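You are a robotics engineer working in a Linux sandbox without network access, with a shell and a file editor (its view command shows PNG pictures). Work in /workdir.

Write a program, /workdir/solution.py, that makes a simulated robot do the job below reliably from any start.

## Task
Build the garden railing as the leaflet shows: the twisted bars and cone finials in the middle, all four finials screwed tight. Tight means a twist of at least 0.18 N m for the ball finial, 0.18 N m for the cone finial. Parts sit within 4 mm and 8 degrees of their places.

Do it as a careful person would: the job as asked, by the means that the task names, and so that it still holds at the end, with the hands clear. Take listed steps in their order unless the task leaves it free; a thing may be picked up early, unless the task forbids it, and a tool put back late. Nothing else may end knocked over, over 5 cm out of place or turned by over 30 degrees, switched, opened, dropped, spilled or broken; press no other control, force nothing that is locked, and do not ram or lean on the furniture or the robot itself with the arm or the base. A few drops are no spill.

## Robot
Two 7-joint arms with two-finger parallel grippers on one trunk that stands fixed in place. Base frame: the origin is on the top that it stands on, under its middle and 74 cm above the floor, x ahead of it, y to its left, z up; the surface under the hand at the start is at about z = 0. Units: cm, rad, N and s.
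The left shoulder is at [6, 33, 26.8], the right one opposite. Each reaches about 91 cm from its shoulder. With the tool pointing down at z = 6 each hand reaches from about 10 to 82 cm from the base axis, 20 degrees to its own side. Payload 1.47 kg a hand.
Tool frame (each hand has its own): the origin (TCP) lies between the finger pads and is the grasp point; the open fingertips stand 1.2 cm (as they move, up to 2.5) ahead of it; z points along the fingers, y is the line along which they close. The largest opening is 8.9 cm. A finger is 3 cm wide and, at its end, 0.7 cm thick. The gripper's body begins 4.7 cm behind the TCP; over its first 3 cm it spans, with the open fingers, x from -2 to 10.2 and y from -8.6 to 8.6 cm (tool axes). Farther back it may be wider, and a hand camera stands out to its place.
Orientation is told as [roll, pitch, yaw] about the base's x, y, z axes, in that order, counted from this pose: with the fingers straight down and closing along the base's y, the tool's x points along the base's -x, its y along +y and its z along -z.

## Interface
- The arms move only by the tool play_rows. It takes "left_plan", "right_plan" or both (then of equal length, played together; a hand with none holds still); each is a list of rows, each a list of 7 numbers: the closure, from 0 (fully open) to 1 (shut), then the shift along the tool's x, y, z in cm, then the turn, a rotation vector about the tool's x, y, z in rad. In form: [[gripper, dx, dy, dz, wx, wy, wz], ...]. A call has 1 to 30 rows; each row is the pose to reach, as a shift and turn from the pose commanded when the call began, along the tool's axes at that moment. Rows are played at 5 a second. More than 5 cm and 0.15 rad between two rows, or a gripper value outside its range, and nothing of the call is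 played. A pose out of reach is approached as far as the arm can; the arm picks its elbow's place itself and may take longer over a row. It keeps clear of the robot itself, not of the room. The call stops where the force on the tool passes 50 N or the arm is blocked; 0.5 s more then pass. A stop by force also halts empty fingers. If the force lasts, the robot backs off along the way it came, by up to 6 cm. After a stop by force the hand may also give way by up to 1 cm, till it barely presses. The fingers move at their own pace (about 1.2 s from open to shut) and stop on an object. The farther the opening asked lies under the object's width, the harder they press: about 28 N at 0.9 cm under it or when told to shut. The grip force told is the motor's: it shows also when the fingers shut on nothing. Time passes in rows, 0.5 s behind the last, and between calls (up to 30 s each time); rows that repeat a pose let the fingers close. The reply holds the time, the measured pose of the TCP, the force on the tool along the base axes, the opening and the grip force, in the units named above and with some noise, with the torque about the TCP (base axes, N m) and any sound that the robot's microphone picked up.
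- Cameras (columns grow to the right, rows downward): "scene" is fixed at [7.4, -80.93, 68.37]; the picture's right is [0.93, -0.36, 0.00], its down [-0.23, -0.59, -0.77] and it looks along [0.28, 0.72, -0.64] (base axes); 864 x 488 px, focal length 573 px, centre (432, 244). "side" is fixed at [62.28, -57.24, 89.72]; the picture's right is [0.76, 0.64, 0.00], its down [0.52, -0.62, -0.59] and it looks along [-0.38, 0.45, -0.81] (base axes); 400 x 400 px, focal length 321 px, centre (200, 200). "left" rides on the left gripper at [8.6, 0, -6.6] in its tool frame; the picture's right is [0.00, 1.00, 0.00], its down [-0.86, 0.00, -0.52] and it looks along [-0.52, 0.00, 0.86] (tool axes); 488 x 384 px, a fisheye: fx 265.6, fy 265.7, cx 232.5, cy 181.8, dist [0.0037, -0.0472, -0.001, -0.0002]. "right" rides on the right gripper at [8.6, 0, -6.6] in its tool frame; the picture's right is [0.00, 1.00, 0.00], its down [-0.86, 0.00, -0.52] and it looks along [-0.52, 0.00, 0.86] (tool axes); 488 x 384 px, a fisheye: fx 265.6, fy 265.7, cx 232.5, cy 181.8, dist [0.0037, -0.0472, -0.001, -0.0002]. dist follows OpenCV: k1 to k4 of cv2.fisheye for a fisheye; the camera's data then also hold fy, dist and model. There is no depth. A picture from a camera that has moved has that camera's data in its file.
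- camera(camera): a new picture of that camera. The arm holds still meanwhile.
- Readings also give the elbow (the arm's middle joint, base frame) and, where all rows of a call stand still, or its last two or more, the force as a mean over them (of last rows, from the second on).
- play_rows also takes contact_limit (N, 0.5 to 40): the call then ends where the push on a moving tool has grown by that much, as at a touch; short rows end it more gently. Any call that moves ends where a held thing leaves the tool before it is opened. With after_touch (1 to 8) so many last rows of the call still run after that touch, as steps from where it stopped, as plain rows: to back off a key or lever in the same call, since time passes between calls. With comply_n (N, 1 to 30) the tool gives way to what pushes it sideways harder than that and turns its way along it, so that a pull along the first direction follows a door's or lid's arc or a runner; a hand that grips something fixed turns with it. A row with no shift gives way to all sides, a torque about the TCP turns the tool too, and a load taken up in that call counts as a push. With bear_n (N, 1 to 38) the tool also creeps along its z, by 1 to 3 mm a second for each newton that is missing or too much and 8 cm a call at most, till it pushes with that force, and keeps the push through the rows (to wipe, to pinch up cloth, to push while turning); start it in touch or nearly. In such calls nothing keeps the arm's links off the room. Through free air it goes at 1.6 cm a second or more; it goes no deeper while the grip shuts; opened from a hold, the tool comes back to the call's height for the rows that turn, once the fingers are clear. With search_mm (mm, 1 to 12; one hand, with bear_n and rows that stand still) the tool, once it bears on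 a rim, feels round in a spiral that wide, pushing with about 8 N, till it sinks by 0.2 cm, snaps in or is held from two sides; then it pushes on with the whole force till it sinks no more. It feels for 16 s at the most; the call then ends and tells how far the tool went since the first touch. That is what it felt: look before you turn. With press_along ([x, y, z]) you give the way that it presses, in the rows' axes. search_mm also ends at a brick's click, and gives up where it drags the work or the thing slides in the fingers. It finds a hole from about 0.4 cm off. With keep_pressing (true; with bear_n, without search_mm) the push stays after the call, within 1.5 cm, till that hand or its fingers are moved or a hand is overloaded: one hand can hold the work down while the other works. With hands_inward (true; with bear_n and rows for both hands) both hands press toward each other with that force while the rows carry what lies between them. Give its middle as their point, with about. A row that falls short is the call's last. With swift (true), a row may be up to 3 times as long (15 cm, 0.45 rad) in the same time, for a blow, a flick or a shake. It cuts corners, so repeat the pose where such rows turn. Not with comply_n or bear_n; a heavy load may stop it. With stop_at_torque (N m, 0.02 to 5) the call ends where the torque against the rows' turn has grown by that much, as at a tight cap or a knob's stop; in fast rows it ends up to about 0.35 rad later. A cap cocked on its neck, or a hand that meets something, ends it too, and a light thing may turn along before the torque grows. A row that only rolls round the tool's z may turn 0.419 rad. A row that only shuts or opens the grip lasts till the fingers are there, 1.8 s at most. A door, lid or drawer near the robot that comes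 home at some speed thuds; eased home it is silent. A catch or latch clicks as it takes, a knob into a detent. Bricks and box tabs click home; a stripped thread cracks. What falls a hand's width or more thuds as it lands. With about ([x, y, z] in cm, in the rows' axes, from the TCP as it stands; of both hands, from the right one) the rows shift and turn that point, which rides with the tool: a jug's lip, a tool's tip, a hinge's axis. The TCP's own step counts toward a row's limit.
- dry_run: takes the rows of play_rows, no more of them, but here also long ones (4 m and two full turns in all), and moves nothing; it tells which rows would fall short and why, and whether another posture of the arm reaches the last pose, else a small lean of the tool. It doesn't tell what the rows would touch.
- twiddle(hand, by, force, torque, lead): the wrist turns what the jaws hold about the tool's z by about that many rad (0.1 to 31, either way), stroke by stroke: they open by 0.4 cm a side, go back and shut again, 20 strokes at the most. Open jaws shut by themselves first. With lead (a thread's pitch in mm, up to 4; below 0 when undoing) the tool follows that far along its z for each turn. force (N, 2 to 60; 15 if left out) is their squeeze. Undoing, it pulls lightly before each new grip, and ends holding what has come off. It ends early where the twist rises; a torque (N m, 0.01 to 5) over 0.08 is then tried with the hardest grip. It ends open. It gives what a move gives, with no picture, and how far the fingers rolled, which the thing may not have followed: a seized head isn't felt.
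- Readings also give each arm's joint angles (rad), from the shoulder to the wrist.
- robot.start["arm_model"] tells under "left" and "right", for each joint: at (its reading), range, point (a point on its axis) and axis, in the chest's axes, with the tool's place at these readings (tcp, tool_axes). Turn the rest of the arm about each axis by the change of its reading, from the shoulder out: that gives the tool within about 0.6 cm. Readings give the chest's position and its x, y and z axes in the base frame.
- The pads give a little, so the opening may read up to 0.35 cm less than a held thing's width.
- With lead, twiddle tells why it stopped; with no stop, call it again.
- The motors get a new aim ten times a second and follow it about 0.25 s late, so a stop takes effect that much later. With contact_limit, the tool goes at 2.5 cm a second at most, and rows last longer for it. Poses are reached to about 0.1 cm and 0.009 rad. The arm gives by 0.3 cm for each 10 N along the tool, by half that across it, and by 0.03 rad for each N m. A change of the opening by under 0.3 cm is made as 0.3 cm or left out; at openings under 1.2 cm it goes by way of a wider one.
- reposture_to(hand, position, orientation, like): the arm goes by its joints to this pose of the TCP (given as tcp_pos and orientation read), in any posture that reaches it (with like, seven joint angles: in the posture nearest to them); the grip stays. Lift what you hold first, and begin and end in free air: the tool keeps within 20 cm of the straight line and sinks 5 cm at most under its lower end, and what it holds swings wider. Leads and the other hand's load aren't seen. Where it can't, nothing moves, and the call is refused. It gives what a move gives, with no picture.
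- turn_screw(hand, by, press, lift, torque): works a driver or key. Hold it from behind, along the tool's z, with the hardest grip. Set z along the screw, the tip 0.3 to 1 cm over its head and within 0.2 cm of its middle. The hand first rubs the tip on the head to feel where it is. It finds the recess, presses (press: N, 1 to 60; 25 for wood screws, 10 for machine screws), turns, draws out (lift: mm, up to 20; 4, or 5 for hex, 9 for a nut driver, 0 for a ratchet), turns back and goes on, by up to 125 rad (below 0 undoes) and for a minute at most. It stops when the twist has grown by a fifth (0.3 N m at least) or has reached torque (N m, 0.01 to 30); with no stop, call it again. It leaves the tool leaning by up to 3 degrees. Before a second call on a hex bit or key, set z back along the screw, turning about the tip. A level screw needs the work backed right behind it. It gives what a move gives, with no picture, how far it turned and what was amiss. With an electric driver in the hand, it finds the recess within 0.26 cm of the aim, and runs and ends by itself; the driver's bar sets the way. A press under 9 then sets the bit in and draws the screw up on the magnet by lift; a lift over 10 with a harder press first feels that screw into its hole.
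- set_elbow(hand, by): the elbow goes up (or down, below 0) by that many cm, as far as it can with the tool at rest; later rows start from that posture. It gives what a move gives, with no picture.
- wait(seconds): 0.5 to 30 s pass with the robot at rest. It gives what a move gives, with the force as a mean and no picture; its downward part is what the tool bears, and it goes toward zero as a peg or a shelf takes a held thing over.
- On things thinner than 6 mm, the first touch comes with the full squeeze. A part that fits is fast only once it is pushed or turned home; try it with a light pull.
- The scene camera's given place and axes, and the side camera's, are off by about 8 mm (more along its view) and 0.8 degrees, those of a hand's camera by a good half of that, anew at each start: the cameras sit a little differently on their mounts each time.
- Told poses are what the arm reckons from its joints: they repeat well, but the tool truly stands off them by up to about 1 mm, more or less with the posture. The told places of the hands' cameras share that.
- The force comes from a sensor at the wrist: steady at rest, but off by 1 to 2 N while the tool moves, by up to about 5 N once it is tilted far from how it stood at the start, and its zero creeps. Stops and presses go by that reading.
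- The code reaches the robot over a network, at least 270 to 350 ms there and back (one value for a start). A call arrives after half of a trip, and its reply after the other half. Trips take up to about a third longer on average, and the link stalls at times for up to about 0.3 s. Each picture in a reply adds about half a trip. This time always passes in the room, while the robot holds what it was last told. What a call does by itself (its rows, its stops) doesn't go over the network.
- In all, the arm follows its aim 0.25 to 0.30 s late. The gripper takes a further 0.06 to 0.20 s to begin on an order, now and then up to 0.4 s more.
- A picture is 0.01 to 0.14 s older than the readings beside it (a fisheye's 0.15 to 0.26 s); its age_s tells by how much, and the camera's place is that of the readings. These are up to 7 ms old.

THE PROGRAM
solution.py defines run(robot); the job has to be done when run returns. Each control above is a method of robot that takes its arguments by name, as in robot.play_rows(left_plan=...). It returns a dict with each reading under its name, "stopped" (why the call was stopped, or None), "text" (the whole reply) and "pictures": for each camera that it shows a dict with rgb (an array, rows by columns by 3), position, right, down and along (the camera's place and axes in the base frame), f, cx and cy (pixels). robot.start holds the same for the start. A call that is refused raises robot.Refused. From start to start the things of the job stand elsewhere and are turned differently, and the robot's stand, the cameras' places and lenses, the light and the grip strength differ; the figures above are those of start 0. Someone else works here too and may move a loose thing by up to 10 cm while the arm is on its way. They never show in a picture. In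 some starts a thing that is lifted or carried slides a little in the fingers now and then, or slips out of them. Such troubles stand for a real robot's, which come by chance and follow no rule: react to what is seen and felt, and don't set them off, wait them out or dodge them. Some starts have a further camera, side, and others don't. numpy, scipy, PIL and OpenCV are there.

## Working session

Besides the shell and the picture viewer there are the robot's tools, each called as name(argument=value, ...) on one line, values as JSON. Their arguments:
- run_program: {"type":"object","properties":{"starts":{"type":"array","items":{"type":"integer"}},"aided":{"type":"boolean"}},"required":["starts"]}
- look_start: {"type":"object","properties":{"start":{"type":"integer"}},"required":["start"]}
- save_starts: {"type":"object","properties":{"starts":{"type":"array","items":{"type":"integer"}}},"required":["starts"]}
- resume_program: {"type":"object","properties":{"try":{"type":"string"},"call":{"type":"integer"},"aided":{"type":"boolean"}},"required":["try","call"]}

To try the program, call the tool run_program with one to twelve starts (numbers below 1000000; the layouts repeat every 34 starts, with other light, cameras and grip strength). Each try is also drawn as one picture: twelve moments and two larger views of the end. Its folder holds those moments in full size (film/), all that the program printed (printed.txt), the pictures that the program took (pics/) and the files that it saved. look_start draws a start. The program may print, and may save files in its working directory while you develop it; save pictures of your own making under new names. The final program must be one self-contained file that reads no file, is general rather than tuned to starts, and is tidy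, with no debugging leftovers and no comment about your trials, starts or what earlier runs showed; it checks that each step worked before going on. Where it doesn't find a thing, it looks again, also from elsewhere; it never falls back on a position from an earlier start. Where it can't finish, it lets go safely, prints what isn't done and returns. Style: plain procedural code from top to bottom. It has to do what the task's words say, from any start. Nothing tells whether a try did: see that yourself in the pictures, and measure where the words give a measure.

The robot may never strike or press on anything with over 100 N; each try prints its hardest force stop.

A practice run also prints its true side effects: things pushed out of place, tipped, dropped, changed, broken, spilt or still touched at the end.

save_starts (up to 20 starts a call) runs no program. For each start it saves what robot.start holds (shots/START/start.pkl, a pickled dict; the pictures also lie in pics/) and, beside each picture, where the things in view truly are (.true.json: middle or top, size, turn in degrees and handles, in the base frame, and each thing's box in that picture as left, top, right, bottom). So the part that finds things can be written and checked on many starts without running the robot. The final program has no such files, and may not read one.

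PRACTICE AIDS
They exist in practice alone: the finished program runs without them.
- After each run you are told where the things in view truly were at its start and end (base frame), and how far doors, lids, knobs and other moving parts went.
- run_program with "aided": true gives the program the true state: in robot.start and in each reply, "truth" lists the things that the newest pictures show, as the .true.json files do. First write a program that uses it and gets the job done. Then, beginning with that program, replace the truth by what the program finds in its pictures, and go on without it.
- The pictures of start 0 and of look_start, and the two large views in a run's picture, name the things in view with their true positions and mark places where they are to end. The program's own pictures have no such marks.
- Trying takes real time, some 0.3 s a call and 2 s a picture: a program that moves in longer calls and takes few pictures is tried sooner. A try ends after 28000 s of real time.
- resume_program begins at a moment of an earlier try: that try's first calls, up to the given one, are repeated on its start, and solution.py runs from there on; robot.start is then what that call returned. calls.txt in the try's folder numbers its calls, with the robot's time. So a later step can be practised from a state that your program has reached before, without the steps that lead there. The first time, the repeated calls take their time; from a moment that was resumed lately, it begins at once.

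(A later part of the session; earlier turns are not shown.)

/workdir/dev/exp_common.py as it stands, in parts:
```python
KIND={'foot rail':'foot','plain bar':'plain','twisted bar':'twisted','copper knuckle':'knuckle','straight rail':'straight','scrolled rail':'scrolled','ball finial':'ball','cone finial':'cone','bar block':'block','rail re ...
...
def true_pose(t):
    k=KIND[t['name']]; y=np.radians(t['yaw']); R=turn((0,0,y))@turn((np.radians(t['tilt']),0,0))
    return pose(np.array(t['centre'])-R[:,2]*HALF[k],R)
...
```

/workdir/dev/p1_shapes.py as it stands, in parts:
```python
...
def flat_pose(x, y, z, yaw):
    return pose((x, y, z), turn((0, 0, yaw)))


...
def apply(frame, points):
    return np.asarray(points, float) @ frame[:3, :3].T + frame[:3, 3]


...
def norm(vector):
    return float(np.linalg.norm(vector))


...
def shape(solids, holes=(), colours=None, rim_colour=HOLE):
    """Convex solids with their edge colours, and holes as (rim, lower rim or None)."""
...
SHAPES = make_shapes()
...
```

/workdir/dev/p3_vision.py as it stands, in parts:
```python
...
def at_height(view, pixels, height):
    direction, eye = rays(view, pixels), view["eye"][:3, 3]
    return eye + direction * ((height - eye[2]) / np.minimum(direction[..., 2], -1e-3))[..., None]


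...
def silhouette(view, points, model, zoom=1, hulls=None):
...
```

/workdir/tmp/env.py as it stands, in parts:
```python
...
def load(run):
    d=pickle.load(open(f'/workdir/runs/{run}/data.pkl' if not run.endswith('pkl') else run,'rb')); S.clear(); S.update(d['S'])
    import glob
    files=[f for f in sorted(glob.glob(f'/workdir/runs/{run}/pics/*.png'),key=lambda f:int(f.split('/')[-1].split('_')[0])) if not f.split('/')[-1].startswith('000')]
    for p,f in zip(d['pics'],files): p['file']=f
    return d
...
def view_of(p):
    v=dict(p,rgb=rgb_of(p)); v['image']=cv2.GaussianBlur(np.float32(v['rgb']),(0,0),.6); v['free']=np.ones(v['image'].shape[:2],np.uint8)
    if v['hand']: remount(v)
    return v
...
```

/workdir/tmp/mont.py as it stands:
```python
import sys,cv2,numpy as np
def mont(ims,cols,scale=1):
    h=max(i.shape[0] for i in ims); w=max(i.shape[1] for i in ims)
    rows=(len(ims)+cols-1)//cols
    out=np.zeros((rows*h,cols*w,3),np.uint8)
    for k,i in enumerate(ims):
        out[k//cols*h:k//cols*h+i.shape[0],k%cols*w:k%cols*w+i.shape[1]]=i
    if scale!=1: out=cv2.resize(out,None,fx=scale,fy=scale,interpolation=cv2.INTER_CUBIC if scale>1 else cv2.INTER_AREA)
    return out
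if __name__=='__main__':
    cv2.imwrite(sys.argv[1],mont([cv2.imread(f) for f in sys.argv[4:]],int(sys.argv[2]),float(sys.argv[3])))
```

run_program(starts=[136,137,138,139,140,141,142,144,145,153,157,158], aided=true)

```text
start 136: the program ran to its end; ended at 159 s after 97 calls; force stops 0; side effects: none; picture: runs/012_start136/film.png
truly, at the start (base frame, cm): foot rail middle [28.2, 1.2, 2.3], turned -176.0 degrees; plain bar middle [41.8, 36.2, 10.3], turned -91.0 degrees; copper knuckle middle [11.6, -16.2, 1.5], turned 59.0 degrees; twisted bar middle [41.9, 41.2, 10.3], turned -91.0 degrees; copper knuckle middle [22.9, -14.6, 1.5], turned 48.0 degrees; twisted bar middle [41.7, 31.2, 10.3], turned -91.0 degrees; copper knuckle middle [25.4, -43.0, 1.5], turned -121.0 degrees; plain bar middle [41.6, 26.2, 10.3], turned -91.0 degrees; copper knuckle middle [17.1, -10.9, 1.5], turned 127.0 degrees; straight rail middle [38.4, -28.4, 1.6], turned -91.0 degrees; scrolled rail middle [50.2, -27.6, 1.6], turned 77.0 degrees; ball finial middle [41.1, 14.2, 1.2], turned 62.0 degrees; cone finial middle [32.8, 38.0, 1.2], turned -18.0 degrees; cone finial middle [16.7, 23.8, 1.2], turned 96.0 degrees; ball finial middle [26.9, 43.5, 1.2], turned -36.0 degrees; rail rest middle [41.6, -28.5, 0.6], turned -91.0 degrees
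truly, at the end (base frame, cm): foot rail middle [28.2, 1.2, 2.3], turned -176.0 degrees; plain bar middle [41.8, 36.2, 10.3], turned -91.0 degrees; copper knuckle middle [11.6, -16.2, 1.5], turned 59.0 degrees; twisted bar middle [41.9, 41.2, 10.3], turned -91.0 degrees; copper knuckle middle [22.9, -14.6, 1.5], turned 48.0 degrees; twisted bar middle [41.7, 31.2, 10.3], turned -91.0 degrees; copper knuckle middle [25.4, -43.0, 1.5], turned -121.0 degrees; plain bar middle [41.6, 26.2, 10.3], turned -91.0 degrees; copper knuckle middle [17.1, -10.9, 1.5], turned 127.0 degrees; straight rail middle [38.4, -28.4, 1.6], turned -91.0 degrees; scrolled rail middle [50.2, -27.6, 1.6], turned 77.0 degrees; ball finial middle [41.1, 14.2, 1.2], turned 62.0 degrees; cone finial middle [32.8, 38.0, 1.2], turned -18.0 degrees; cone finial middle [16.7, 23.8, 1.2], turned 96.0 degrees; ball finial middle [26.9, 43.5, 1.2], turned -36.0 degrees; rail rest middle [41.6, -28.5, 0.6], turned -91.0 degrees
real time 160 cpu 4

start 137: the program ran to its end; ended at 177 s after 99 calls; force stops 0; side effects: none; picture: runs/012_start137/film.png
truly, at the start (base frame, cm): foot rail middle [27.6, -2.4, 2.3], turned 165.0 degrees; plain bar middle [44.4, 28.6, 10.3], turned -125.0 degrees; copper knuckle middle [30.1, -47.5, 1.5], turned 139.0 degrees; twisted bar middle [47.3, 32.7, 10.3], turned -125.0 degrees; copper knuckle middle [23.8, -21.0, 1.5], turned -26.0 degrees; twisted bar middle [41.6, 24.4, 10.3], turned -125.0 degrees; copper knuckle middle [22.1, -35.3, 1.5], turned -33.0 degrees; plain bar middle [38.7, 20.3, 10.3], turned -125.0 degrees; copper knuckle middle [8.8, -17.1, 1.5], turned 156.0 degrees; straight rail middle [39.1, -35.0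, 1.6], turned -97.0 degrees; scrolled rail middle [48.0, -45.6, 1.6], turned 96.0 degrees; ball finial middle [16.1, 14.7, 1.2], turned 28.0 degrees; cone finial middle [18.9, 33.3, 1.2], turned 23.0 degrees; cone finial middle [27.2, 13.6, 1.2], turned -164.0 degrees; ball finial middle [24.7, 27.9, 2.0], turned -68.0 degrees; bar block middle [43.0, 26.5, 2.0], turned -125.0 degrees
truly, at the end (base frame, cm): foot rail middle [27.6, -2.4, 2.3], turned 165.0 degrees; plain bar middle [44.4, 28.6, 10.3], turned -125.0 degrees; copper knuckle middle [30.1, -47.5, 1.5], turned 139.0 degrees; twisted bar middle [47.3, 32.7, 10.3], turned -125.0 degrees; copper knuckle middle [23.8, -21.0, 1.5], turned -26.0 degrees; twisted bar middle [41.6, 24.4, 10.3], turned -125.0 degrees; copper knuckle middle [22.1, -35.3, 1.5], turned -33.0 degrees; plain bar middle [38.7, 20.3, 10.3], turned -125.0 degrees; copper knuckle middle [8.8, -17.1, 1.5], turned 156.0 degrees; straight rail middle [39.1, -35.0, 1.6], turned -97.0 degrees; scrolled rail middle [48.0, -45.6, 1.6], turned 96.0 degrees; ball finial middle [16.1, 14.7, 1.2], turned 28.0 degrees; cone finial middle [18.9, 33.3, 1.2], turned 23.0 degrees; cone finial middle [27.2, 13.6, 1.2], turned -164.0 degrees; ball finial middle [24.7, 27.9, 2.0], turned -68.0 degrees; rail rest middle [42.3, -35.4, 0.6], turned -97.0 degrees
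real time 173 cpu 3

start 138: the program ran to its end; ended at 170 s after 96 calls; force stops 0; side effects: none; picture: runs/012_start138/film.png
truly, at the start (base frame, cm): foot rail middle [28.2, -7.7, 2.3], turned -89.0 degrees; plain bar middle [44.4, 19.4, 10.3], turned -93.0 degrees; copper knuckle middle [41.6, -17.6, 1.5], turned -9.0 degrees; twisted bar middle [44.7, 24.4, 10.3], turned -93.0 degrees; copper knuckle middle [33.1, -38.1, 1.5], turned -131.0 degrees; twisted bar middle [44.1, 14.5, 10.3], turned -93.0 degrees; copper knuckle middle [40.3, -55.7, 1.5], turned 53.0 degrees; plain bar middle [43.8, 9.5, 10.3], turned -93.0 degrees; copper knuckle middle [12.3, -1.9, 1.5], turned -8.0 degrees; straight rail middle [42.9, -37.2, 1.6], turned -71.0 degrees; scrolled rail middle [18.2, -52.3, 1.6], turned 88.0 degrees; ball finial middle [12.2, 17.8, 1.2], turned 169.0 degrees; cone finial middle [17.3, 33.4, 2.8], turned -129.0 degrees; cone finial middle [27.4, 15.5, 1.2], turned 103.0 degrees; ball finial middle [15.2, 25.4, 2.0], turned -56.0 degrees; bar block middle [44.3, 16.9, 2.0], turned -93.0 degrees
truly, at the end (base frame, cm): foot rail middle [28.2, -7.7, 2.3], turned -89.0 degrees; plain bar middle [44.4, 19.4, 10.3], turned -93.0 degrees; copper knuckle middle [41.6, -17.6, 1.5], turned -9.0 degrees; twisted bar middle [44.7, 24.4, 10.3], turned -93.0 degrees; copper knuckle middle [33.1, -38.1, 1.5], turned -131.0 degrees; twisted bar middle [44.1, 14.5, 10.3], turned -93.0 degrees; copper knuckle middle [40.3, -55.7, 1.5], turned 53.0 degrees; plain bar middle [43.8, 9.5, 10.3], turned -93.0 degrees; copper knuckle middle [12.3, -1.9, 1.5], turned -8.0 degrees; straight rail middle [42.9, -37.2, 1.6], turned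 -71.0 degrees; scrolled rail middle [18.2, -52.3, 1.6], turned 88.0 degrees; ball finial middle [12.2, 17.8, 1.2], turned 169.0 degrees; cone finial middle [17.3, 33.4, 2.8], turned -129.0 degrees; cone finial middle [27.4, 15.5, 1.2], turned 103.0 degrees; ball finial middle [15.2, 25.4, 2.0], turned -56.0 degrees; rail rest middle [45.9, -36.1, 0.6], turned -71.0 degrees
real time 174 cpu 4

start 139: the program ran to its end; ended at 152 s after 85 calls; force stops 0; side effects: none; picture: runs/012_start139/film.png
truly, at the start (base frame, cm): foot rail middle [22.9, -8.4, 2.3], turned -176.0 degrees; plain bar middle [44.4, 22.8, 10.3], turned -96.0 degrees; copper knuckle middle [29.5, -27.9, 1.5], turned 22.0 degrees; twisted bar middle [45.0, 27.7, 10.3], turned -96.0 degrees; copper knuckle middle [15.7, -36.9, 1.5], turned 173.0 degrees; twisted bar middle [43.9, 17.8, 10.3], turned -96.0 degrees; copper knuckle middle [32.5, -40.5, 1.5], turned 175.0 degrees; plain bar middle [43.4, 12.8, 10.3], turned -96.0 degrees; copper knuckle middle [21.2, -34.3, 1.5], turned -8.0 degrees; straight rail middle [38.5, -41.8, 1.6], turned -91.0 degrees; scrolled rail middle [44.9, -42.0, 2.8], turned -91.0 degrees; ball finial middle [21.8, 13.1, 1.2], turned 54.0 degrees; cone finial middle [33.3, 35.4, 1.2], turned 114.0 degrees; cone finial middle [12.0, 7.1, 2.8], turned -95.0 degrees; ball finial middle [20.8, 23.0, 1.2], turned 146.0 degrees; bar block middle [44.2, 20.3, 2.0], turned -96.0 degrees
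truly, at the end (base frame, cm): foot rail middle [22.9, -8.4, 2.3], turned -176.0 degrees; plain bar middle [44.4, 22.8, 10.3], turned -96.0 degrees; copper knuckle middle [29.5, -27.9, 1.5], turned 22.0 degrees; twisted bar middle [45.0, 27.7, 10.3], turned -96.0 degrees; copper knuckle middle [15.7, -36.9, 1.5], turned 173.0 degrees; twisted bar middle [43.9, 17.8, 10.3], turned -96.0 degrees; copper knuckle middle [32.5, -40.5, 1.5], turned 175.0 degrees; plain bar middle [43.4, 12.8, 10.3], turned -96.0 degrees; copper knuckle middle [21.2, -34.3, 1.5], turned -8.0 degrees; straight rail middle [38.5, -41.8, 1.6], turned -91.0 degrees; scrolled rail middle [44.9, -42.0, 2.8], turned -91.0 degrees; ball finial middle [21.8, 13.1, 1.2], turned 54.0 degrees; cone finial middle [33.3, 35.4, 1.2], turned 114.0 degrees; cone finial middle [12.0, 7.1, 2.8], turned -95.0 degrees; ball finial middle [20.8, 23.0, 1.2], turned 146.0 degrees
real time 154 cpu 3

start 140: the program ran to its end; ended at 147 s after 80 calls; force stops 0; side effects: none; picture: runs/012_start140/film.png
truly, at the start (base frame, cm): foot rail middle [23.5, -12.0, 2.3], turned -90.0 degrees; plain bar middle [42.3, 9.9, 10.3], turned -86.0 degrees; twisted bar middle [42.0, 14.9, 10.3], turned -86.0 degrees; copper knuckle middle [39.1, -11.0, 1.5], turned 74.0 degrees; twisted bar middle [42.7, 4.9, 10.3], turned -86.0 degrees; copper knuckle middle [29.5, -45.3, 1.5], turned -29.0 degrees; plain bar middle [43.0, -0.1, 10.3], turned -86.0 degrees; copper knuckle middle [24.3, -56.0, 1.5], turned 136.0 degrees; straight rail middle [36.8, -36.5, 1.6], turned -80.0 degrees; scrolled rail middle [43.1, -35.4, 2.8], turned -80.0 degrees; ball finial middle [21.2, 12.9, 1.2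], turned 137.0 degrees; cone finial middle [22.8, 33.1, 1.2], turned -140.0 degrees; cone finial middle [29.5, 11.5, 1.2], turned 67.0 degrees; ball finial middle [23.6, 22.1, 2.0], turned -77.0 degrees; bar block middle [42.5, 7.4, 2.0], turned -86.0 degrees; railing leaflet middle [60.4, -8.8, 13.3], turned -89.0 degrees
truly, at the end (base frame, cm): foot rail middle [23.5, -12.0, 2.3], turned -90.0 degrees; plain bar middle [42.3, 9.9, 10.3], turned -86.0 degrees; copper knuckle middle [9.9, -2.1, 1.5], turned 33.0 degrees; twisted bar middle [42.0, 14.9, 10.3], turned -86.0 degrees; copper knuckle middle [39.1, -11.0, 1.5], turned 74.0 degrees; twisted bar middle [42.7, 4.9, 10.3], turned -86.0 degrees; copper knuckle middle [29.5, -45.3, 1.5], turned -29.0 degrees; plain bar middle [43.0, -0.1, 10.3], turned -86.0 degrees; copper knuckle middle [24.3, -56.0, 1.5], turned 136.0 degrees; straight rail middle [36.8, -36.5, 1.6], turned -80.0 degrees; scrolled rail middle [43.1, -35.4, 2.8], turned -80.0 degrees; ball finial middle [21.2, 12.9, 1.2], turned 137.0 degrees; cone finial middle [22.8, 33.1, 1.2], turned -140.0 degrees; cone finial middle [29.5, 11.5, 1.2], turned 67.0 degrees; ball finial middle [23.6, 22.1, 2.0], turned -77.0 degrees
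real time 161 cpu 5

start 141: the program ran to its end; ended at 121 s after 70 calls; force stops 0; side effects: none; picture: runs/012_start141/film.png
truly, at the start (base frame, cm): foot rail middle [28.5, -7.0, 2.3], turned -90.0 degrees; plain bar middle [38.2, 24.8, 10.3], turned -77.0 degrees; copper knuckle middle [43.3, -6.5, 1.5], turned -146.0 degrees; twisted bar middle [37.0, 29.7, 10.3], turned -77.0 degrees; copper knuckle middle [17.0, -10.7, 1.5], turned 176.0 degrees; twisted bar middle [39.3, 20.0, 10.3], turned -77.0 degrees; copper knuckle middle [17.7, -44.5, 1.5], turned -172.0 degrees; plain bar middle [40.5, 15.1, 10.3], turned -77.0 degrees; copper knuckle middle [8.4, -23.1, 1.5], turned -121.0 degrees; straight rail middle [43.7, -27.6, 1.6], turned -79.0 degrees; scrolled rail middle [52.5, -12.5, 1.6], turned 91.0 degrees; ball finial middle [11.0, 17.4, 1.2], turned 167.0 degrees; cone finial middle [33.1, 37.4, 1.2], turned 76.0 degrees; cone finial middle [22.3, 13.9, 1.2], turned 118.0 degrees; ball finial middle [17.2, 25.6, 2.0], turned -127.0 degrees; bar block middle [38.8, 22.4, 2.0], turned -77.0 degrees
truly, at the end (base frame, cm): foot rail middle [28.5, -7.0, 2.3], turned -90.0 degrees; plain bar middle [38.2, 24.8, 10.3], turned -77.0 degrees; copper knuckle middle [43.3, -6.5, 1.5], turned -146.0 degrees; twisted bar middle [37.0, 29.7, 10.3], turned -77.0 degrees; copper knuckle middle [17.0, -10.7, 1.5], turned 176.0 degrees; twisted bar middle [39.3, 20.0, 10.3], turned -77.0 degrees; copper knuckle middle [17.7, -44.5, 1.5], turned -172.0 degrees; plain bar middle [40.5, 15.1, 10.3], turned -77.0 degrees; copper knuckle middle [8.4, -23.1, 1.5], turned -121.0 degrees; straight rail middle [43.7, -27.6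, 1.6], turned -79.0 degrees; scrolled rail middle [52.5, -12.5, 1.6], turned 91.0 degrees; ball finial middle [11.0, 17.4, 1.2], turned 167.0 degrees; cone finial middle [33.1, 37.4, 1.2], turned 76.0 degrees; cone finial middle [22.3, 13.9, 1.2], turned 118.0 degrees; ball finial middle [17.2, 25.6, 2.0], turned -127.0 degrees; bar block middle [38.8, 22.4, 2.0], turned -77.0 degrees
real time 138 cpu 5

start 142: the program ran to its end; ended at 165 s after 89 calls; force stops 0; side effects: none; picture: runs/012_start142/film.png
truly, at the start (base frame, cm): foot rail middle [28.5, -17.0, 2.3], turned -90.0 degrees; plain bar middle [42.0, 3.5, 10.3], turned -81.0 degrees; copper knuckle middle [14.2, -15.6, 1.5], turned 166.0 degrees; twisted bar middle [41.3, 8.4, 10.3], turned -81.0 degrees; copper knuckle middle [15.9, -51.8, 1.5], turned -156.0 degrees; twisted bar middle [42.8, -1.5, 10.3], turned -81.0 degrees; copper knuckle middle [33.8, -38.3, 1.5], turned -55.0 degrees; plain bar middle [43.6, -6.4, 10.3], turned -81.0 degrees; copper knuckle middle [16.5, -38.8, 1.5], turned 83.0 degrees; straight rail middle [39.5, -42.1, 1.6], turned -86.0 degrees; scrolled rail middle [48.3, -31.2, 2.0], turned 97.0 degrees; ball finial middle [28.4, 11.2, 2.0], turned -79.0 degrees; cone finial middle [13.2, 23.4, 1.2], turned -26.0 degrees; cone finial middle [14.0, 0.6, 1.2], turned -5.0 degrees; ball finial middle [25.4, 5.6, 1.2], turned 148.0 degrees; railing leaflet middle [65.0, -11.3, 13.3], turned -93.0 degrees
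truly, at the end (base frame, cm): foot rail middle [28.5, -17.0, 2.3], turned -90.0 degrees; plain bar middle [42.0, 3.5, 10.3], turned -81.0 degrees; copper knuckle middle [14.2, -15.6, 1.5], turned 166.0 degrees; twisted bar middle [41.3, 8.4, 10.3], turned -81.0 degrees; copper knuckle middle [15.9, -51.8, 1.5], turned -156.0 degrees; twisted bar middle [42.8, -1.5, 10.3], turned -81.0 degrees; copper knuckle middle [33.8, -38.3, 1.5], turned -55.0 degrees; plain bar middle [43.6, -6.4, 10.3], turned -81.0 degrees; copper knuckle middle [16.5, -38.8, 1.5], turned 83.0 degrees; straight rail middle [39.5, -42.1, 1.6], turned -86.0 degrees; scrolled rail middle [48.3, -31.2, 2.0], turned 97.0 degrees; ball finial middle [28.4, 11.2, 2.0], turned -79.0 degrees; cone finial middle [13.2, 23.4, 1.2], turned -26.0 degrees; cone finial middle [14.0, 0.6, 1.2], turned -5.0 degrees; ball finial middle [25.4, 5.6, 1.2], turned 148.0 degrees; rail rest middle [42.7, -41.9, 0.6], turned -86.0 degrees
real time 173 cpu 4

start 144: the program ran to its end; ended at 191 s after 104 calls; force stops 0; side effects: none; picture: runs/012_start144/film.png
truly, at the start (base frame, cm): foot rail middle [24.5, -1.0, 2.3], turned 4.0 degrees; plain bar middle [34.7, 27.2, 10.3], turned -66.0 degrees; copper knuckle middle [50.9, -16.1, 1.5], turned -141.0 degrees; twisted bar middle [32.6, 31.7, 10.3], turned -66.0 degrees; copper knuckle middle [5.7, -20.0, 1.5], turned -32.0 degrees; twisted bar middle [36.7, 22.6, 10.3], turned -66.0 degrees; copper knuckle middle [17.6, -60.1, 1.5], turned 127.0 degrees; plain bar middle [38.8, 18.1, 10.3], turned -66.0 degrees; copper knuckle middle [14.0, -17.8, 1.5], turned 62.0 degrees; straight rail middle [31.9, -37.5, 1.6],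 turned -108.0 degrees; scrolled rail middle [42.4, -27.3, 2.5], turned 75.0 degrees; ball finial middle [18.7, 21.7, 2.0], turned -76.0 degrees; cone finial middle [18.6, 30.7, 2.8], turned -85.0 degrees; cone finial middle [22.4, 15.2, 1.2], turned -100.0 degrees; ball finial middle [13.3, 24.9, 2.0], turned -92.0 degrees; railing leaflet middle [65.6, -2.3, 13.3], turned -91.0 degrees
truly, at the end (base frame, cm): foot rail middle [24.5, -1.0, 2.3], turned 4.0 degrees; plain bar middle [34.7, 27.2, 10.3], turned -66.0 degrees; copper knuckle middle [50.9, -16.1, 1.5], turned -141.0 degrees; twisted bar middle [32.6, 31.7, 10.3], turned -66.0 degrees; copper knuckle middle [5.7, -20.0, 1.5], turned -32.0 degrees; twisted bar middle [36.7, 22.6, 10.3], turned -66.0 degrees; copper knuckle middle [17.6, -60.1, 1.5], turned 127.0 degrees; plain bar middle [38.8, 18.1, 10.3], turned -66.0 degrees; copper knuckle middle [14.0, -17.8, 1.5], turned 62.0 degrees; straight rail middle [31.9, -37.5, 1.6], turned -108.0 degrees; scrolled rail middle [42.4, -27.3, 2.5], turned 75.0 degrees; ball finial middle [18.7, 21.7, 2.0], turned -76.0 degrees; cone finial middle [18.6, 30.7, 2.8], turned -85.0 degrees; cone finial middle [22.4, 15.2, 1.2], turned -100.0 degrees; ball finial middle [13.3, 24.9, 2.0], turned -92.0 degrees; rail rest middle [34.9, -38.5, 0.6], turned -108.0 degrees
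real time 192 cpu 4

start 145: the program ran to its end; ended at 180 s after 99 calls; force stops 0; side effects: none; picture: runs/012_start145/film.png
truly, at the start (base frame, cm): foot rail middle [32.3, -0.2, 2.3], turned -177.0 degrees; plain bar middle [35.0, 26.5, 10.3], turned -90.0 degrees; copper knuckle middle [61.9, -28.5, 1.5], turned -135.0 degrees; twisted bar middle [35.0, 31.5, 10.3], turned -90.0 degrees; copper knuckle middle [25.7, -30.7, 1.5], turned -15.0 degrees; twisted bar middle [35.0, 21.5, 10.3], turned -90.0 degrees; copper knuckle middle [22.7, -15.7, 1.5], turned -147.0 degrees; plain bar middle [35.0, 16.5, 10.3], turned -90.0 degrees; straight rail middle [38.3, -39.9, 1.6], turned -74.0 degrees; scrolled rail middle [41.6, -29.6, 2.7], turned -72.0 degrees; ball finial middle [45.5, 16.9, 1.2], turned -145.0 degrees; cone finial middle [19.8, 31.1, 2.8], turned -77.0 degrees; cone finial middle [16.4, 11.5, 1.2], turned 61.0 degrees; ball finial middle [22.5, 17.6, 1.2], turned 99.0 degrees; railing leaflet middle [63.0, 2.7, 13.3], turned -92.0 degrees; bar block middle [35.0, 24.0, 2.0], turned -90.0 degrees
truly, at the end (base frame, cm): foot rail middle [32.3, -0.2, 2.3], turned -177.0 degrees; plain bar middle [35.0, 26.5, 10.3], turned -90.0 degrees; copper knuckle middle [61.9, -28.5, 1.5], turned -135.0 degrees; twisted bar middle [35.0, 31.5, 10.3], turned -90.0 degrees; copper knuckle middle [25.7, -30.7, 1.5], turned -15.0 degrees; twisted bar middle [35.0, 21.5, 10.3], turned -90.0 degrees; copper knuckle middle [22.7, -15.7, 1.5], turned -147.0 degrees; plain bar middle [35.0, 16.5, 10.3], turned -90.0 degrees; copper knuckle middle [5.9, -18.6, 1.5], turned 67.0 degrees; straight rail middle [38.3, -39.9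, 1.6], turned -74.0 degrees; scrolled rail middle [41.6, -29.6, 2.7], turned -72.0 degrees; ball finial middle [45.5, 16.9, 1.2], turned -145.0 degrees; cone finial middle [19.8, 31.1, 2.8], turned -77.0 degrees; cone finial middle [16.4, 11.5, 1.2], turned 61.0 degrees; ball finial middle [22.5, 17.6, 1.2], turned 99.0 degrees; rail rest middle [41.4, -39.1, 0.6], turned -74.0 degrees
real time 186 cpu 4

start 153: the program ran to its end; ended at 161 s after 90 calls; force stops 0; side effects: none; picture: runs/012_start153/film.png
truly, at the start (base frame, cm): foot rail middle [42.0, 15.6, 2.3], turned -171.0 degrees; plain bar middle [75.2, -15.9, 10.3], turned 167.0 degrees; copper knuckle middle [36.6, -20.6, 1.5], turned 91.0 degrees; twisted bar middle [80.1, -17.0, 10.3], turned 167.0 degrees; copper knuckle middle [6.7, -13.7, 1.5], turned 164.0 degrees; twisted bar middle [70.4, -14.8, 10.3], turned 167.0 degrees; copper knuckle middle [18.4, 7.5, 1.5], turned -84.0 degrees; plain bar middle [65.5, -13.6, 10.3], turned 167.0 degrees; copper knuckle middle [8.9, 0.6, 1.5], turned -150.0 degrees; straight rail middle [24.0, -8.2, 1.6], turned 171.0 degrees; scrolled rail middle [6.7, 16.6, 1.6], turned 18.0 degrees; ball finial middle [51.5, -9.7, 1.2], turned -162.0 degrees; cone finial middle [75.2, 14.8, 2.8], turned -169.0 degrees; cone finial middle [57.2, -1.5, 1.2], turned 144.0 degrees; ball finial middle [75.0, 3.4, 2.0], turned -171.0 degrees; railing leaflet middle [41.5, -36.6, 13.3], turned -180.0 degrees
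truly, at the end (base frame, cm): foot rail middle [42.0, 15.6, 2.3], turned -171.0 degrees; plain bar middle [75.2, -15.9, 10.3], turned 167.0 degrees; copper knuckle middle [36.6, -20.6, 1.5], turned 91.0 degrees; twisted bar middle [80.1, -17.0, 10.3], turned 167.0 degrees; copper knuckle middle [6.7, -13.7, 1.5], turned 164.0 degrees; twisted bar middle [70.4, -14.8, 10.3], turned 167.0 degrees; copper knuckle middle [18.4, 7.5, 1.5], turned -84.0 degrees; plain bar middle [65.5, -13.6, 10.3], turned 167.0 degrees; copper knuckle middle [8.9, 0.6, 1.5], turned -150.0 degrees; straight rail middle [24.0, -8.2, 1.6], turned 171.0 degrees; scrolled rail middle [6.7, 16.6, 1.6], turned 18.0 degrees; ball finial middle [51.5, -9.7, 1.2], turned -162.0 degrees; cone finial middle [75.2, 14.8, 2.8], turned -169.0 degrees; cone finial middle [57.2, -1.5, 1.2], turned 144.0 degrees; ball finial middle [75.0, 3.4, 2.0], turned -171.0 degrees; railing leaflet middle [41.5, -36.6, 13.3], turned -180.0 degrees
real time 163 cpu 4

start 157: the program ran to its end; ended at 171 s after 98 calls; force stops 0; side effects: none; picture: runs/012_start157/film.png
truly, at the start (base frame, cm): foot rail middle [30.9, -13.7, 2.3], turned -3.0 degrees; plain bar middle [42.7, 17.5, 10.3], turned -105.0 degrees; copper knuckle middle [12.4, -48.6, 1.5], turned 9.0 degrees; twisted bar middle [43.9, 22.3, 10.3], turned -105.0 degrees; copper knuckle middle [23.3, -36.8, 1.5], turned -48.0 degrees; twisted bar middle [41.4, 12.7, 10.3], turned -105.0 degrees; copper knuckle middle [27.9, -27.2, 1.5], turned -84.0 degrees; plain bar middle [40.1, 7.8, 10.3], turned -105.0 degrees; copper knuckle middle [12.7, -40.5, 1.5], turned -87.0 degrees; straight rail middle [33.5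, -44.0, 1.6], turned -89.0 degrees; scrolled rail middle [39.9, -43.9, 2.8], turned -89.0 degrees; ball finial middle [21.4, 13.0, 1.2], turned 117.0 degrees; cone finial middle [18.6, 28.9, 2.8], turned -114.0 degrees; cone finial middle [14.4, -0.4, 1.2], turned -104.0 degrees; ball finial middle [24.7, 27.7, 2.0], turned -109.0 degrees; bar block middle [42.0, 15.1, 2.0], turned -105.0 degrees
truly, at the end (base frame, cm): foot rail middle [30.9, -13.7, 2.3], turned -3.0 degrees; plain bar middle [42.7, 17.5, 10.3], turned -105.0 degrees; copper knuckle middle [12.4, -48.6, 1.5], turned 9.0 degrees; twisted bar middle [43.9, 22.3, 10.3], turned -105.0 degrees; copper knuckle middle [23.3, -36.8, 1.5], turned -48.0 degrees; twisted bar middle [41.4, 12.7, 10.3], turned -105.0 degrees; copper knuckle middle [27.9, -27.2, 1.5], turned -84.0 degrees; plain bar middle [40.1, 7.8, 10.3], turned -105.0 degrees; copper knuckle middle [12.7, -40.5, 1.5], turned -87.0 degrees; straight rail middle [33.5, -44.0, 1.6], turned -89.0 degrees; scrolled rail middle [39.9, -43.9, 2.8], turned -89.0 degrees; ball finial middle [21.4, 13.0, 1.2], turned 117.0 degrees; cone finial middle [18.6, 28.9, 2.8], turned -114.0 degrees; cone finial middle [14.4, -0.4, 1.2], turned -104.0 degrees; ball finial middle [24.7, 27.7, 2.0], turned -109.0 degrees; rail rest middle [36.7, -44.0, 0.6], turned -89.0 degrees
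real time 178 cpu 4

start 158: the program ran to its end; ended at 165 s after 88 calls; force stops 0; side effects: none; picture: runs/012_start158/film.png
truly, at the start (base frame, cm): foot rail middle [25.6, -18.3, 2.3], turned -95.0 degrees; plain bar middle [38.5, 20.3, 10.3], turned -79.0 degrees; copper knuckle middle [24.7, -38.9, 1.5], turned 10.0 degrees; twisted bar middle [37.6, 25.3, 10.3], turned -79.0 degrees; copper knuckle middle [2.7, -22.2, 1.5], turned 35.0 degrees; twisted bar middle [39.5, 15.4, 10.3], turned -79.0 degrees; copper knuckle middle [33.0, -47.9, 1.5], turned -95.0 degrees; plain bar middle [40.4, 10.5, 10.3], turned -79.0 degrees; copper knuckle middle [20.9, -52.7, 1.5], turned 57.0 degrees; straight rail middle [38.9, -42.1, 1.6], turned -92.0 degrees; scrolled rail middle [50.4, -30.8, 1.6], turned -89.0 degrees; ball finial middle [14.1, 8.3, 2.0], turned -78.0 degrees; cone finial middle [16.1, 22.8, 1.2], turned -68.0 degrees; cone finial middle [25.3, 5.0, 1.2], turned 142.0 degrees; ball finial middle [14.9, 16.1, 1.2], turned -52.0 degrees; rail rest middle [42.1, -42.2, 0.6], turned -92.0 degrees
truly, at the end (base frame, cm): foot rail middle [25.6, -18.3, 2.3], turned -95.0 degrees; plain bar middle [38.5, 20.3, 10.3], turned -79.0 degrees; copper knuckle middle [24.7, -38.9, 1.5], turned 10.0 degrees; twisted bar middle [37.6, 25.3, 10.3], turned -79.0 degrees; copper knuckle middle [2.7, -22.2, 1.5], turned 35.0 degrees; twisted bar middle [39.5, 15.4, 10.3], turned -79.0 degrees; copper knuckle middle [33.0, -47.9, 1.5], turned -95.0 degrees; plain bar middle [40.4, 10.5, 10.3], turned -79.0 degrees; copper knuckle middle [20.9, -52.7, 1.5], turned 57.0 degrees; straight rail middle [38.9, -42.1, 1.6],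 turned -92.0 degrees; scrolled rail middle [50.4, -30.8, 1.6], turned -89.0 degrees; ball finial middle [14.1, 8.3, 2.0], turned -78.0 degrees; cone finial middle [16.1, 22.8, 1.2], turned -68.0 degrees; cone finial middle [25.3, 5.0, 1.2], turned 142.0 degrees; ball finial middle [14.9, 16.1, 1.2], turned -52.0 degrees
real time 166 cpu 4
```

```bash
cd /workdir && cat runs/012_start*/log.txt | grep -v "^\[[0-9]* p[0-9]*\] cal" | cut -c1-70 | awk '{print $3,$4,$5,$6,$7}' | sort | uniq -c | sort -rn | head -12; grep -h cal runs/012_start*/log.txt | awk '{print $5}' | tr '\n' ' '
cat >> tmp/env.py <<'E'
def truths(d):
    allt={}
    for T in [d['start'].get('truth',[])]+[p['truth'] or [] for p in d['pics']]:
        for t in T: allt[t['name'],tuple(np.round(np.array(t['centre'])/2)) if t['name'] not in ('foot rail','railing leaflet','bar block','rail rest') else 0]=t
    out=[]
    for t in allt.values():
        if not any(u['name']==t['name'] and norm(np.array(u['centre'])-t['centre'])<1 for u in out): out.append(t)
    return out
SURVEY=[136,137,138,139,140,141,142,144,145,153,157,158]
E
cat > tmp/c1.py <<'E'
exec(open('/workdir/tmp/env.py').read())
def feats(v):
    rows,cols=np.indices(v['free'].shape); P=at_height(v,np.stack([cols,rows],-1)[::4,::4],0)
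    on=(P[...,0]>10)&(P[...,0]<60)&(abs(P[...,1])<45)&(v['free'][::4,::4]>0)
    L=np.log(v['image']+6); F=np.stack([L[...,1],L[...,0]-L[...,1],L[...,1]-L[...,2]],-1)
    w=np.median(F[::4,::4][on],0); return F-w,w
for s in SURVEY[::2]:
    d=load(f'012_start{s}'); T=truths(d); acc={}; W=[]
    for p in d['pics'][:8]:
        v=view_of(p); F,w=feats(v); W.append(w)
        for t in T:
            if t['name']=='railing leaflet':
                fr=flat_pose(*t['centre'][:2],0,np.radians(t['yaw'])); m=shape([np.array([(x,y,z) for x in (-19,19) for y,z in ((-8.5,3),(2,24),(2.1,24))])]); k='paper'
            else:
                k=KIND[t['name']]
                if k=='rest' or t['tilt']>10: continue
                m=SHAPES[k]; fr=true_pose(t)
            mask=cv2.erode(silhouette(v,apply(fr,m['points']),m),np.ones((3,3),np.uint8))&v['free']
            acc.setdefault({'cone':'ball','twisted':'plain','scrolled':'straight'}.get(k,k),[]).append(F[mask>0])
    print(s,np.exp(np.mean(W[:4],0)).round(2),np.exp(np.mean(W[4:],0)).round(2))
    for k in sorted(acc):
        a=np.vstack(acc[k]); print('  ',k.ljust(8),*[np.percentile(a[:,c],(15,50,85)).round(2) for c in range(3)])
E
python3 tmp/c1.py
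```

```text
     12 refused it found no way
     12 option failed [14. 30.093 42.315]
     11 no view left 14 40
      9 no view right 62 -64
      7 no view right 38 -64
      4 no view right 14 -64
      3 no view left 38 40
      2 option failed [55.31 33.31 29.985]
      2 option failed [53.3 31.3 35.269]
      2 option failed [49.38 28.62 42.315]
      2 option failed [46.7 31.3 35.269]
      2 option failed [44.69 33.31 29.985]
6 5 6 4 6 5 3 4 6 2 6 2 6 2 6 5 6 6 5 6 6 4 6 2 136 [112.36   1.2    1.3 ] [119.73   1.18   1.32]
   block    [-0.86 -0.04  0.26] [-0.04 -0.02  0.01] [-0.02  0.01  0.05]
   foot     [-0.86 -0.38 -0.03] [-0.17 -0.15 -0.1 ] [-0.3  -0.29 -0.21]
   knuckle  [-0.84 -0.36  0.28] [0.09 0.3  0.47] [0.01 0.14 0.36]
   paper    [0.03 0.41 0.52] [-0.14 -0.13 -0.12] [-0.23 -0.22 -0.21]
   plain    [-1.36 -0.95 -0.3 ] [-0.06 -0.02  0.02] [-0.11 -0.02  0.05]
   straight [-0.96 -0.69 -0.44] [-0.17 -0.14 -0.09] [-0.29 -0.27 -0.19]
138 [79.08  1.18  1.4 ] [93.26  1.22  1.4 ]
   ball     [-0.69 -0.5  -0.21] [0.06 0.11 0.17] [0.37 0.57 0.75]
   block    [-0.32  0.22  0.41] [-0.04 -0.02 -0.01] [-0.02  0.01  0.04]
   foot     [-0.98 -0.56 -0.22] [-0.17 -0.15 -0.1 ] [-0.31 -0.28 -0.2 ]
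   knuckle  [-0.99 -0.67 -0.03] [0.25 0.37 0.49] [0.05 0.23 0.44]
   paper    [0.19 0.59 0.71] [-0.14 -0.14 -0.13] [-0.24 -0.23 -0.22]
   plain    [-1.07 -0.61 -0.02] [-0.09 -0.03  0.  ] [-0.15 -0.04  0.05]
   straight [-0.82 -0.56 -0.28] [-0.17 -0.15 -0.1 ] [-0.3  -0.28 -0.21]
140 [104.63   1.1    1.29] [100.93   1.12   1.26]
   ball     [-0.62 -0.33  0.07] [0.03 0.1  0.14] [0.24 0.51 0.63]
   block    [-0.32  0.21  0.43] [-0.03 -0.02 -0.01] [-0.01  0.02  0.04]
   foot     [-0.91 -0.35 -0.07] [-0.16 -0.15 -0.1 ] [-0.3  -0.28 -0.2 ]
   knuckle  [-0.9  -0.55  0.23] [0.15 0.34 0.47] [0.04 0.18 0.37]
   paper    [-0.05  0.32  0.48] [-0.13 -0.13 -0.12] [-0.21 -0.2  -0.19]
   plain    [-1.07 -0.51 -0.01] [-0.08 -0.03 -0.01] [-0.14 -0.04  0.03]
   straight [-0.91 -0.7  -0.47] [-0.17 -0.15 -0.11] [-0.29 -0.27 -0.2 ]
142 [112.66   1.25   1.5 ] [92.69  1.17  1.44]
   ball     [-0.58 -0.33  0.21] [0.01 0.08 0.12] [0.3  0.52 0.66]
   block    [-0.29  0.28  0.44] [-0.05 -0.03 -0.01] [-0.02  0.01  0.03]
   foot     [-1.09 -0.57 -0.23] [-0.17 -0.15 -0.09] [-0.3  -0.28 -0.18]
   knuckle  [-0.98 -0.66  0.09] [0.22 0.37 0.49] [0.02 0.28 0.49]
   paper    [0.15 0.55 0.64] [-0.14 -0.14 -0.13] [-0.25 -0.24 -0.22]
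   plain    [-0.98 -0.55 -0.03] [-0.09 -0.04 -0.  ] [-0.15 -0.03  0.06]
   straight [-0.72 -0.55 -0.24] [-0.18 -0.16 -0.12] [-0.3  -0.28 -0.22]
145 [90.18  1.19  1.42] [88.19  1.16  1.4 ]
   ball     [-0.6  -0.43 -0.32] [0.09 0.14 0.17] [0.35 0.59 0.77]
   block    [-0.48  0.17  0.4 ] [-0.04 -0.02 -0.01] [-0.01  0.01  0.04]
   foot     [-0.93 -0.52 -0.21] [-0.16 -0.15 -0.1 ] [-0.3  -0.28 -0.2 ]
   knuckle  [-0.88 -0.6  -0.12] [0.23 0.34 0.44] [0.07 0.18 0.35]
   paper    [0.23 0.54 0.64] [-0.14 -0.14 -0.13] [-0.25 -0.23 -0.22]
   plain    [-1.11 -0.6  -0.03] [-0.07 -0.02 -0.  ] [-0.11 -0.01  0.06]
   straight [-0.84 -0.64 -0.39] [-0.17 -0.15 -0.1 ] [-0.3  -0.27 -0.2 ]
157 [114.98   1.13   1.39] [122.62   1.22   1.41]
   ball     [-0.69 -0.45 -0.23] [0.05 0.11 0.17] [0.34 0.56 0.73]
   block    [-0.35  0.23  0.42] [-0.04 -0.03 -0.01] [-0.02  0.01  0.03]
   foot     [-0.97 -0.49 -0.15] [-0.16 -0.15 -0.09] [-0.29 -0.28 -0.19]
   knuckle  [-0.99 -0.76 -0.22] [0.22 0.38 0.48] [0.05 0.27 0.43]
   paper    [0.14 0.51 0.64] [-0.14 -0.14 -0.13] [-0.24 -0.23 -0.22]
   plain    [-1.09 -0.53 -0.06] [-0.08 -0.03 -0.01] [-0.13 -0.03  0.04]
   straight [-0.83 -0.58 -0.37] [-0.17 -0.15 -0.1 ] [-0.3  -0.28 -0.19]
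```

```bash
cd /workdir && python3 - <<'E'
import pickle,glob,collections
seen=collections.Counter()
for f in sorted(glob.glob('runs/01[02]*/data.pkl')):
    d=pickle.load(open(f,'rb'))
    for r in d['log']:
        if r['call']=='dry_run' and 'every row is in reach' not in r.get('text',''):
            t=r.get('text') or r.get('refused'); k=t[:40]
            if seen[k]<2: print(f[5:17],t[:600])
            seen[k]+=1
        elif r['call']=='play_rows' and 'short' in r.get('text',''):
            t=[l for l in r['text'].split('\n') if 'short' in l][0]; k=t[:30]
            if seen[k]<1: print(f[5:17],'PLAY',t[:300],r['left_tcp_pos'],r['right_tcp_pos'])
            seen[k]+=1
        elif 'refused' in r:
            k=str([round(v) for v in r['args']['position']])+r['args']['hand']
            if seen[k]<1: print(f[5:17],'REF',k,[round(v,2) for v in r['args']['orientation']],[round(v,2) for v in r['args']['like']])
            seen[k]+=1
E
```

```text
010_start0/d REF [12, -16, 20]left [0.0, 0.0, 2.08] [1.46, 0.11, 0.0, 1.99, -0.0, 1.04, 0.39]
010_start31/ REF [11, -17, 11]left [0.0, 0.0, 1.97] [1.0, 0.29, 0.5, 2.07, -0.19, 0.82, 0.44]
010_start32/ PLAY left hand out of reach, approached as far as the arm can: row 1 (row 1: the arm would meet the other arm; short by 3.0 cm and 0.0 rad) [15.91, -22.03, 27.51] [42.84, -32.97, 70.57]
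012_start136 REF [14, 30, 52]left [0.0, -0.15, -1.57] [-0.17, -0.94, -0.01, 1.8, 0.19, 2.29, 1.52]
012_start142 REF [16, -18, 24]left [0.0, 0.55, 2.25] [2.6, -0.26, -1.1, 2.27, -0.89, 0.69, 1.19]
```

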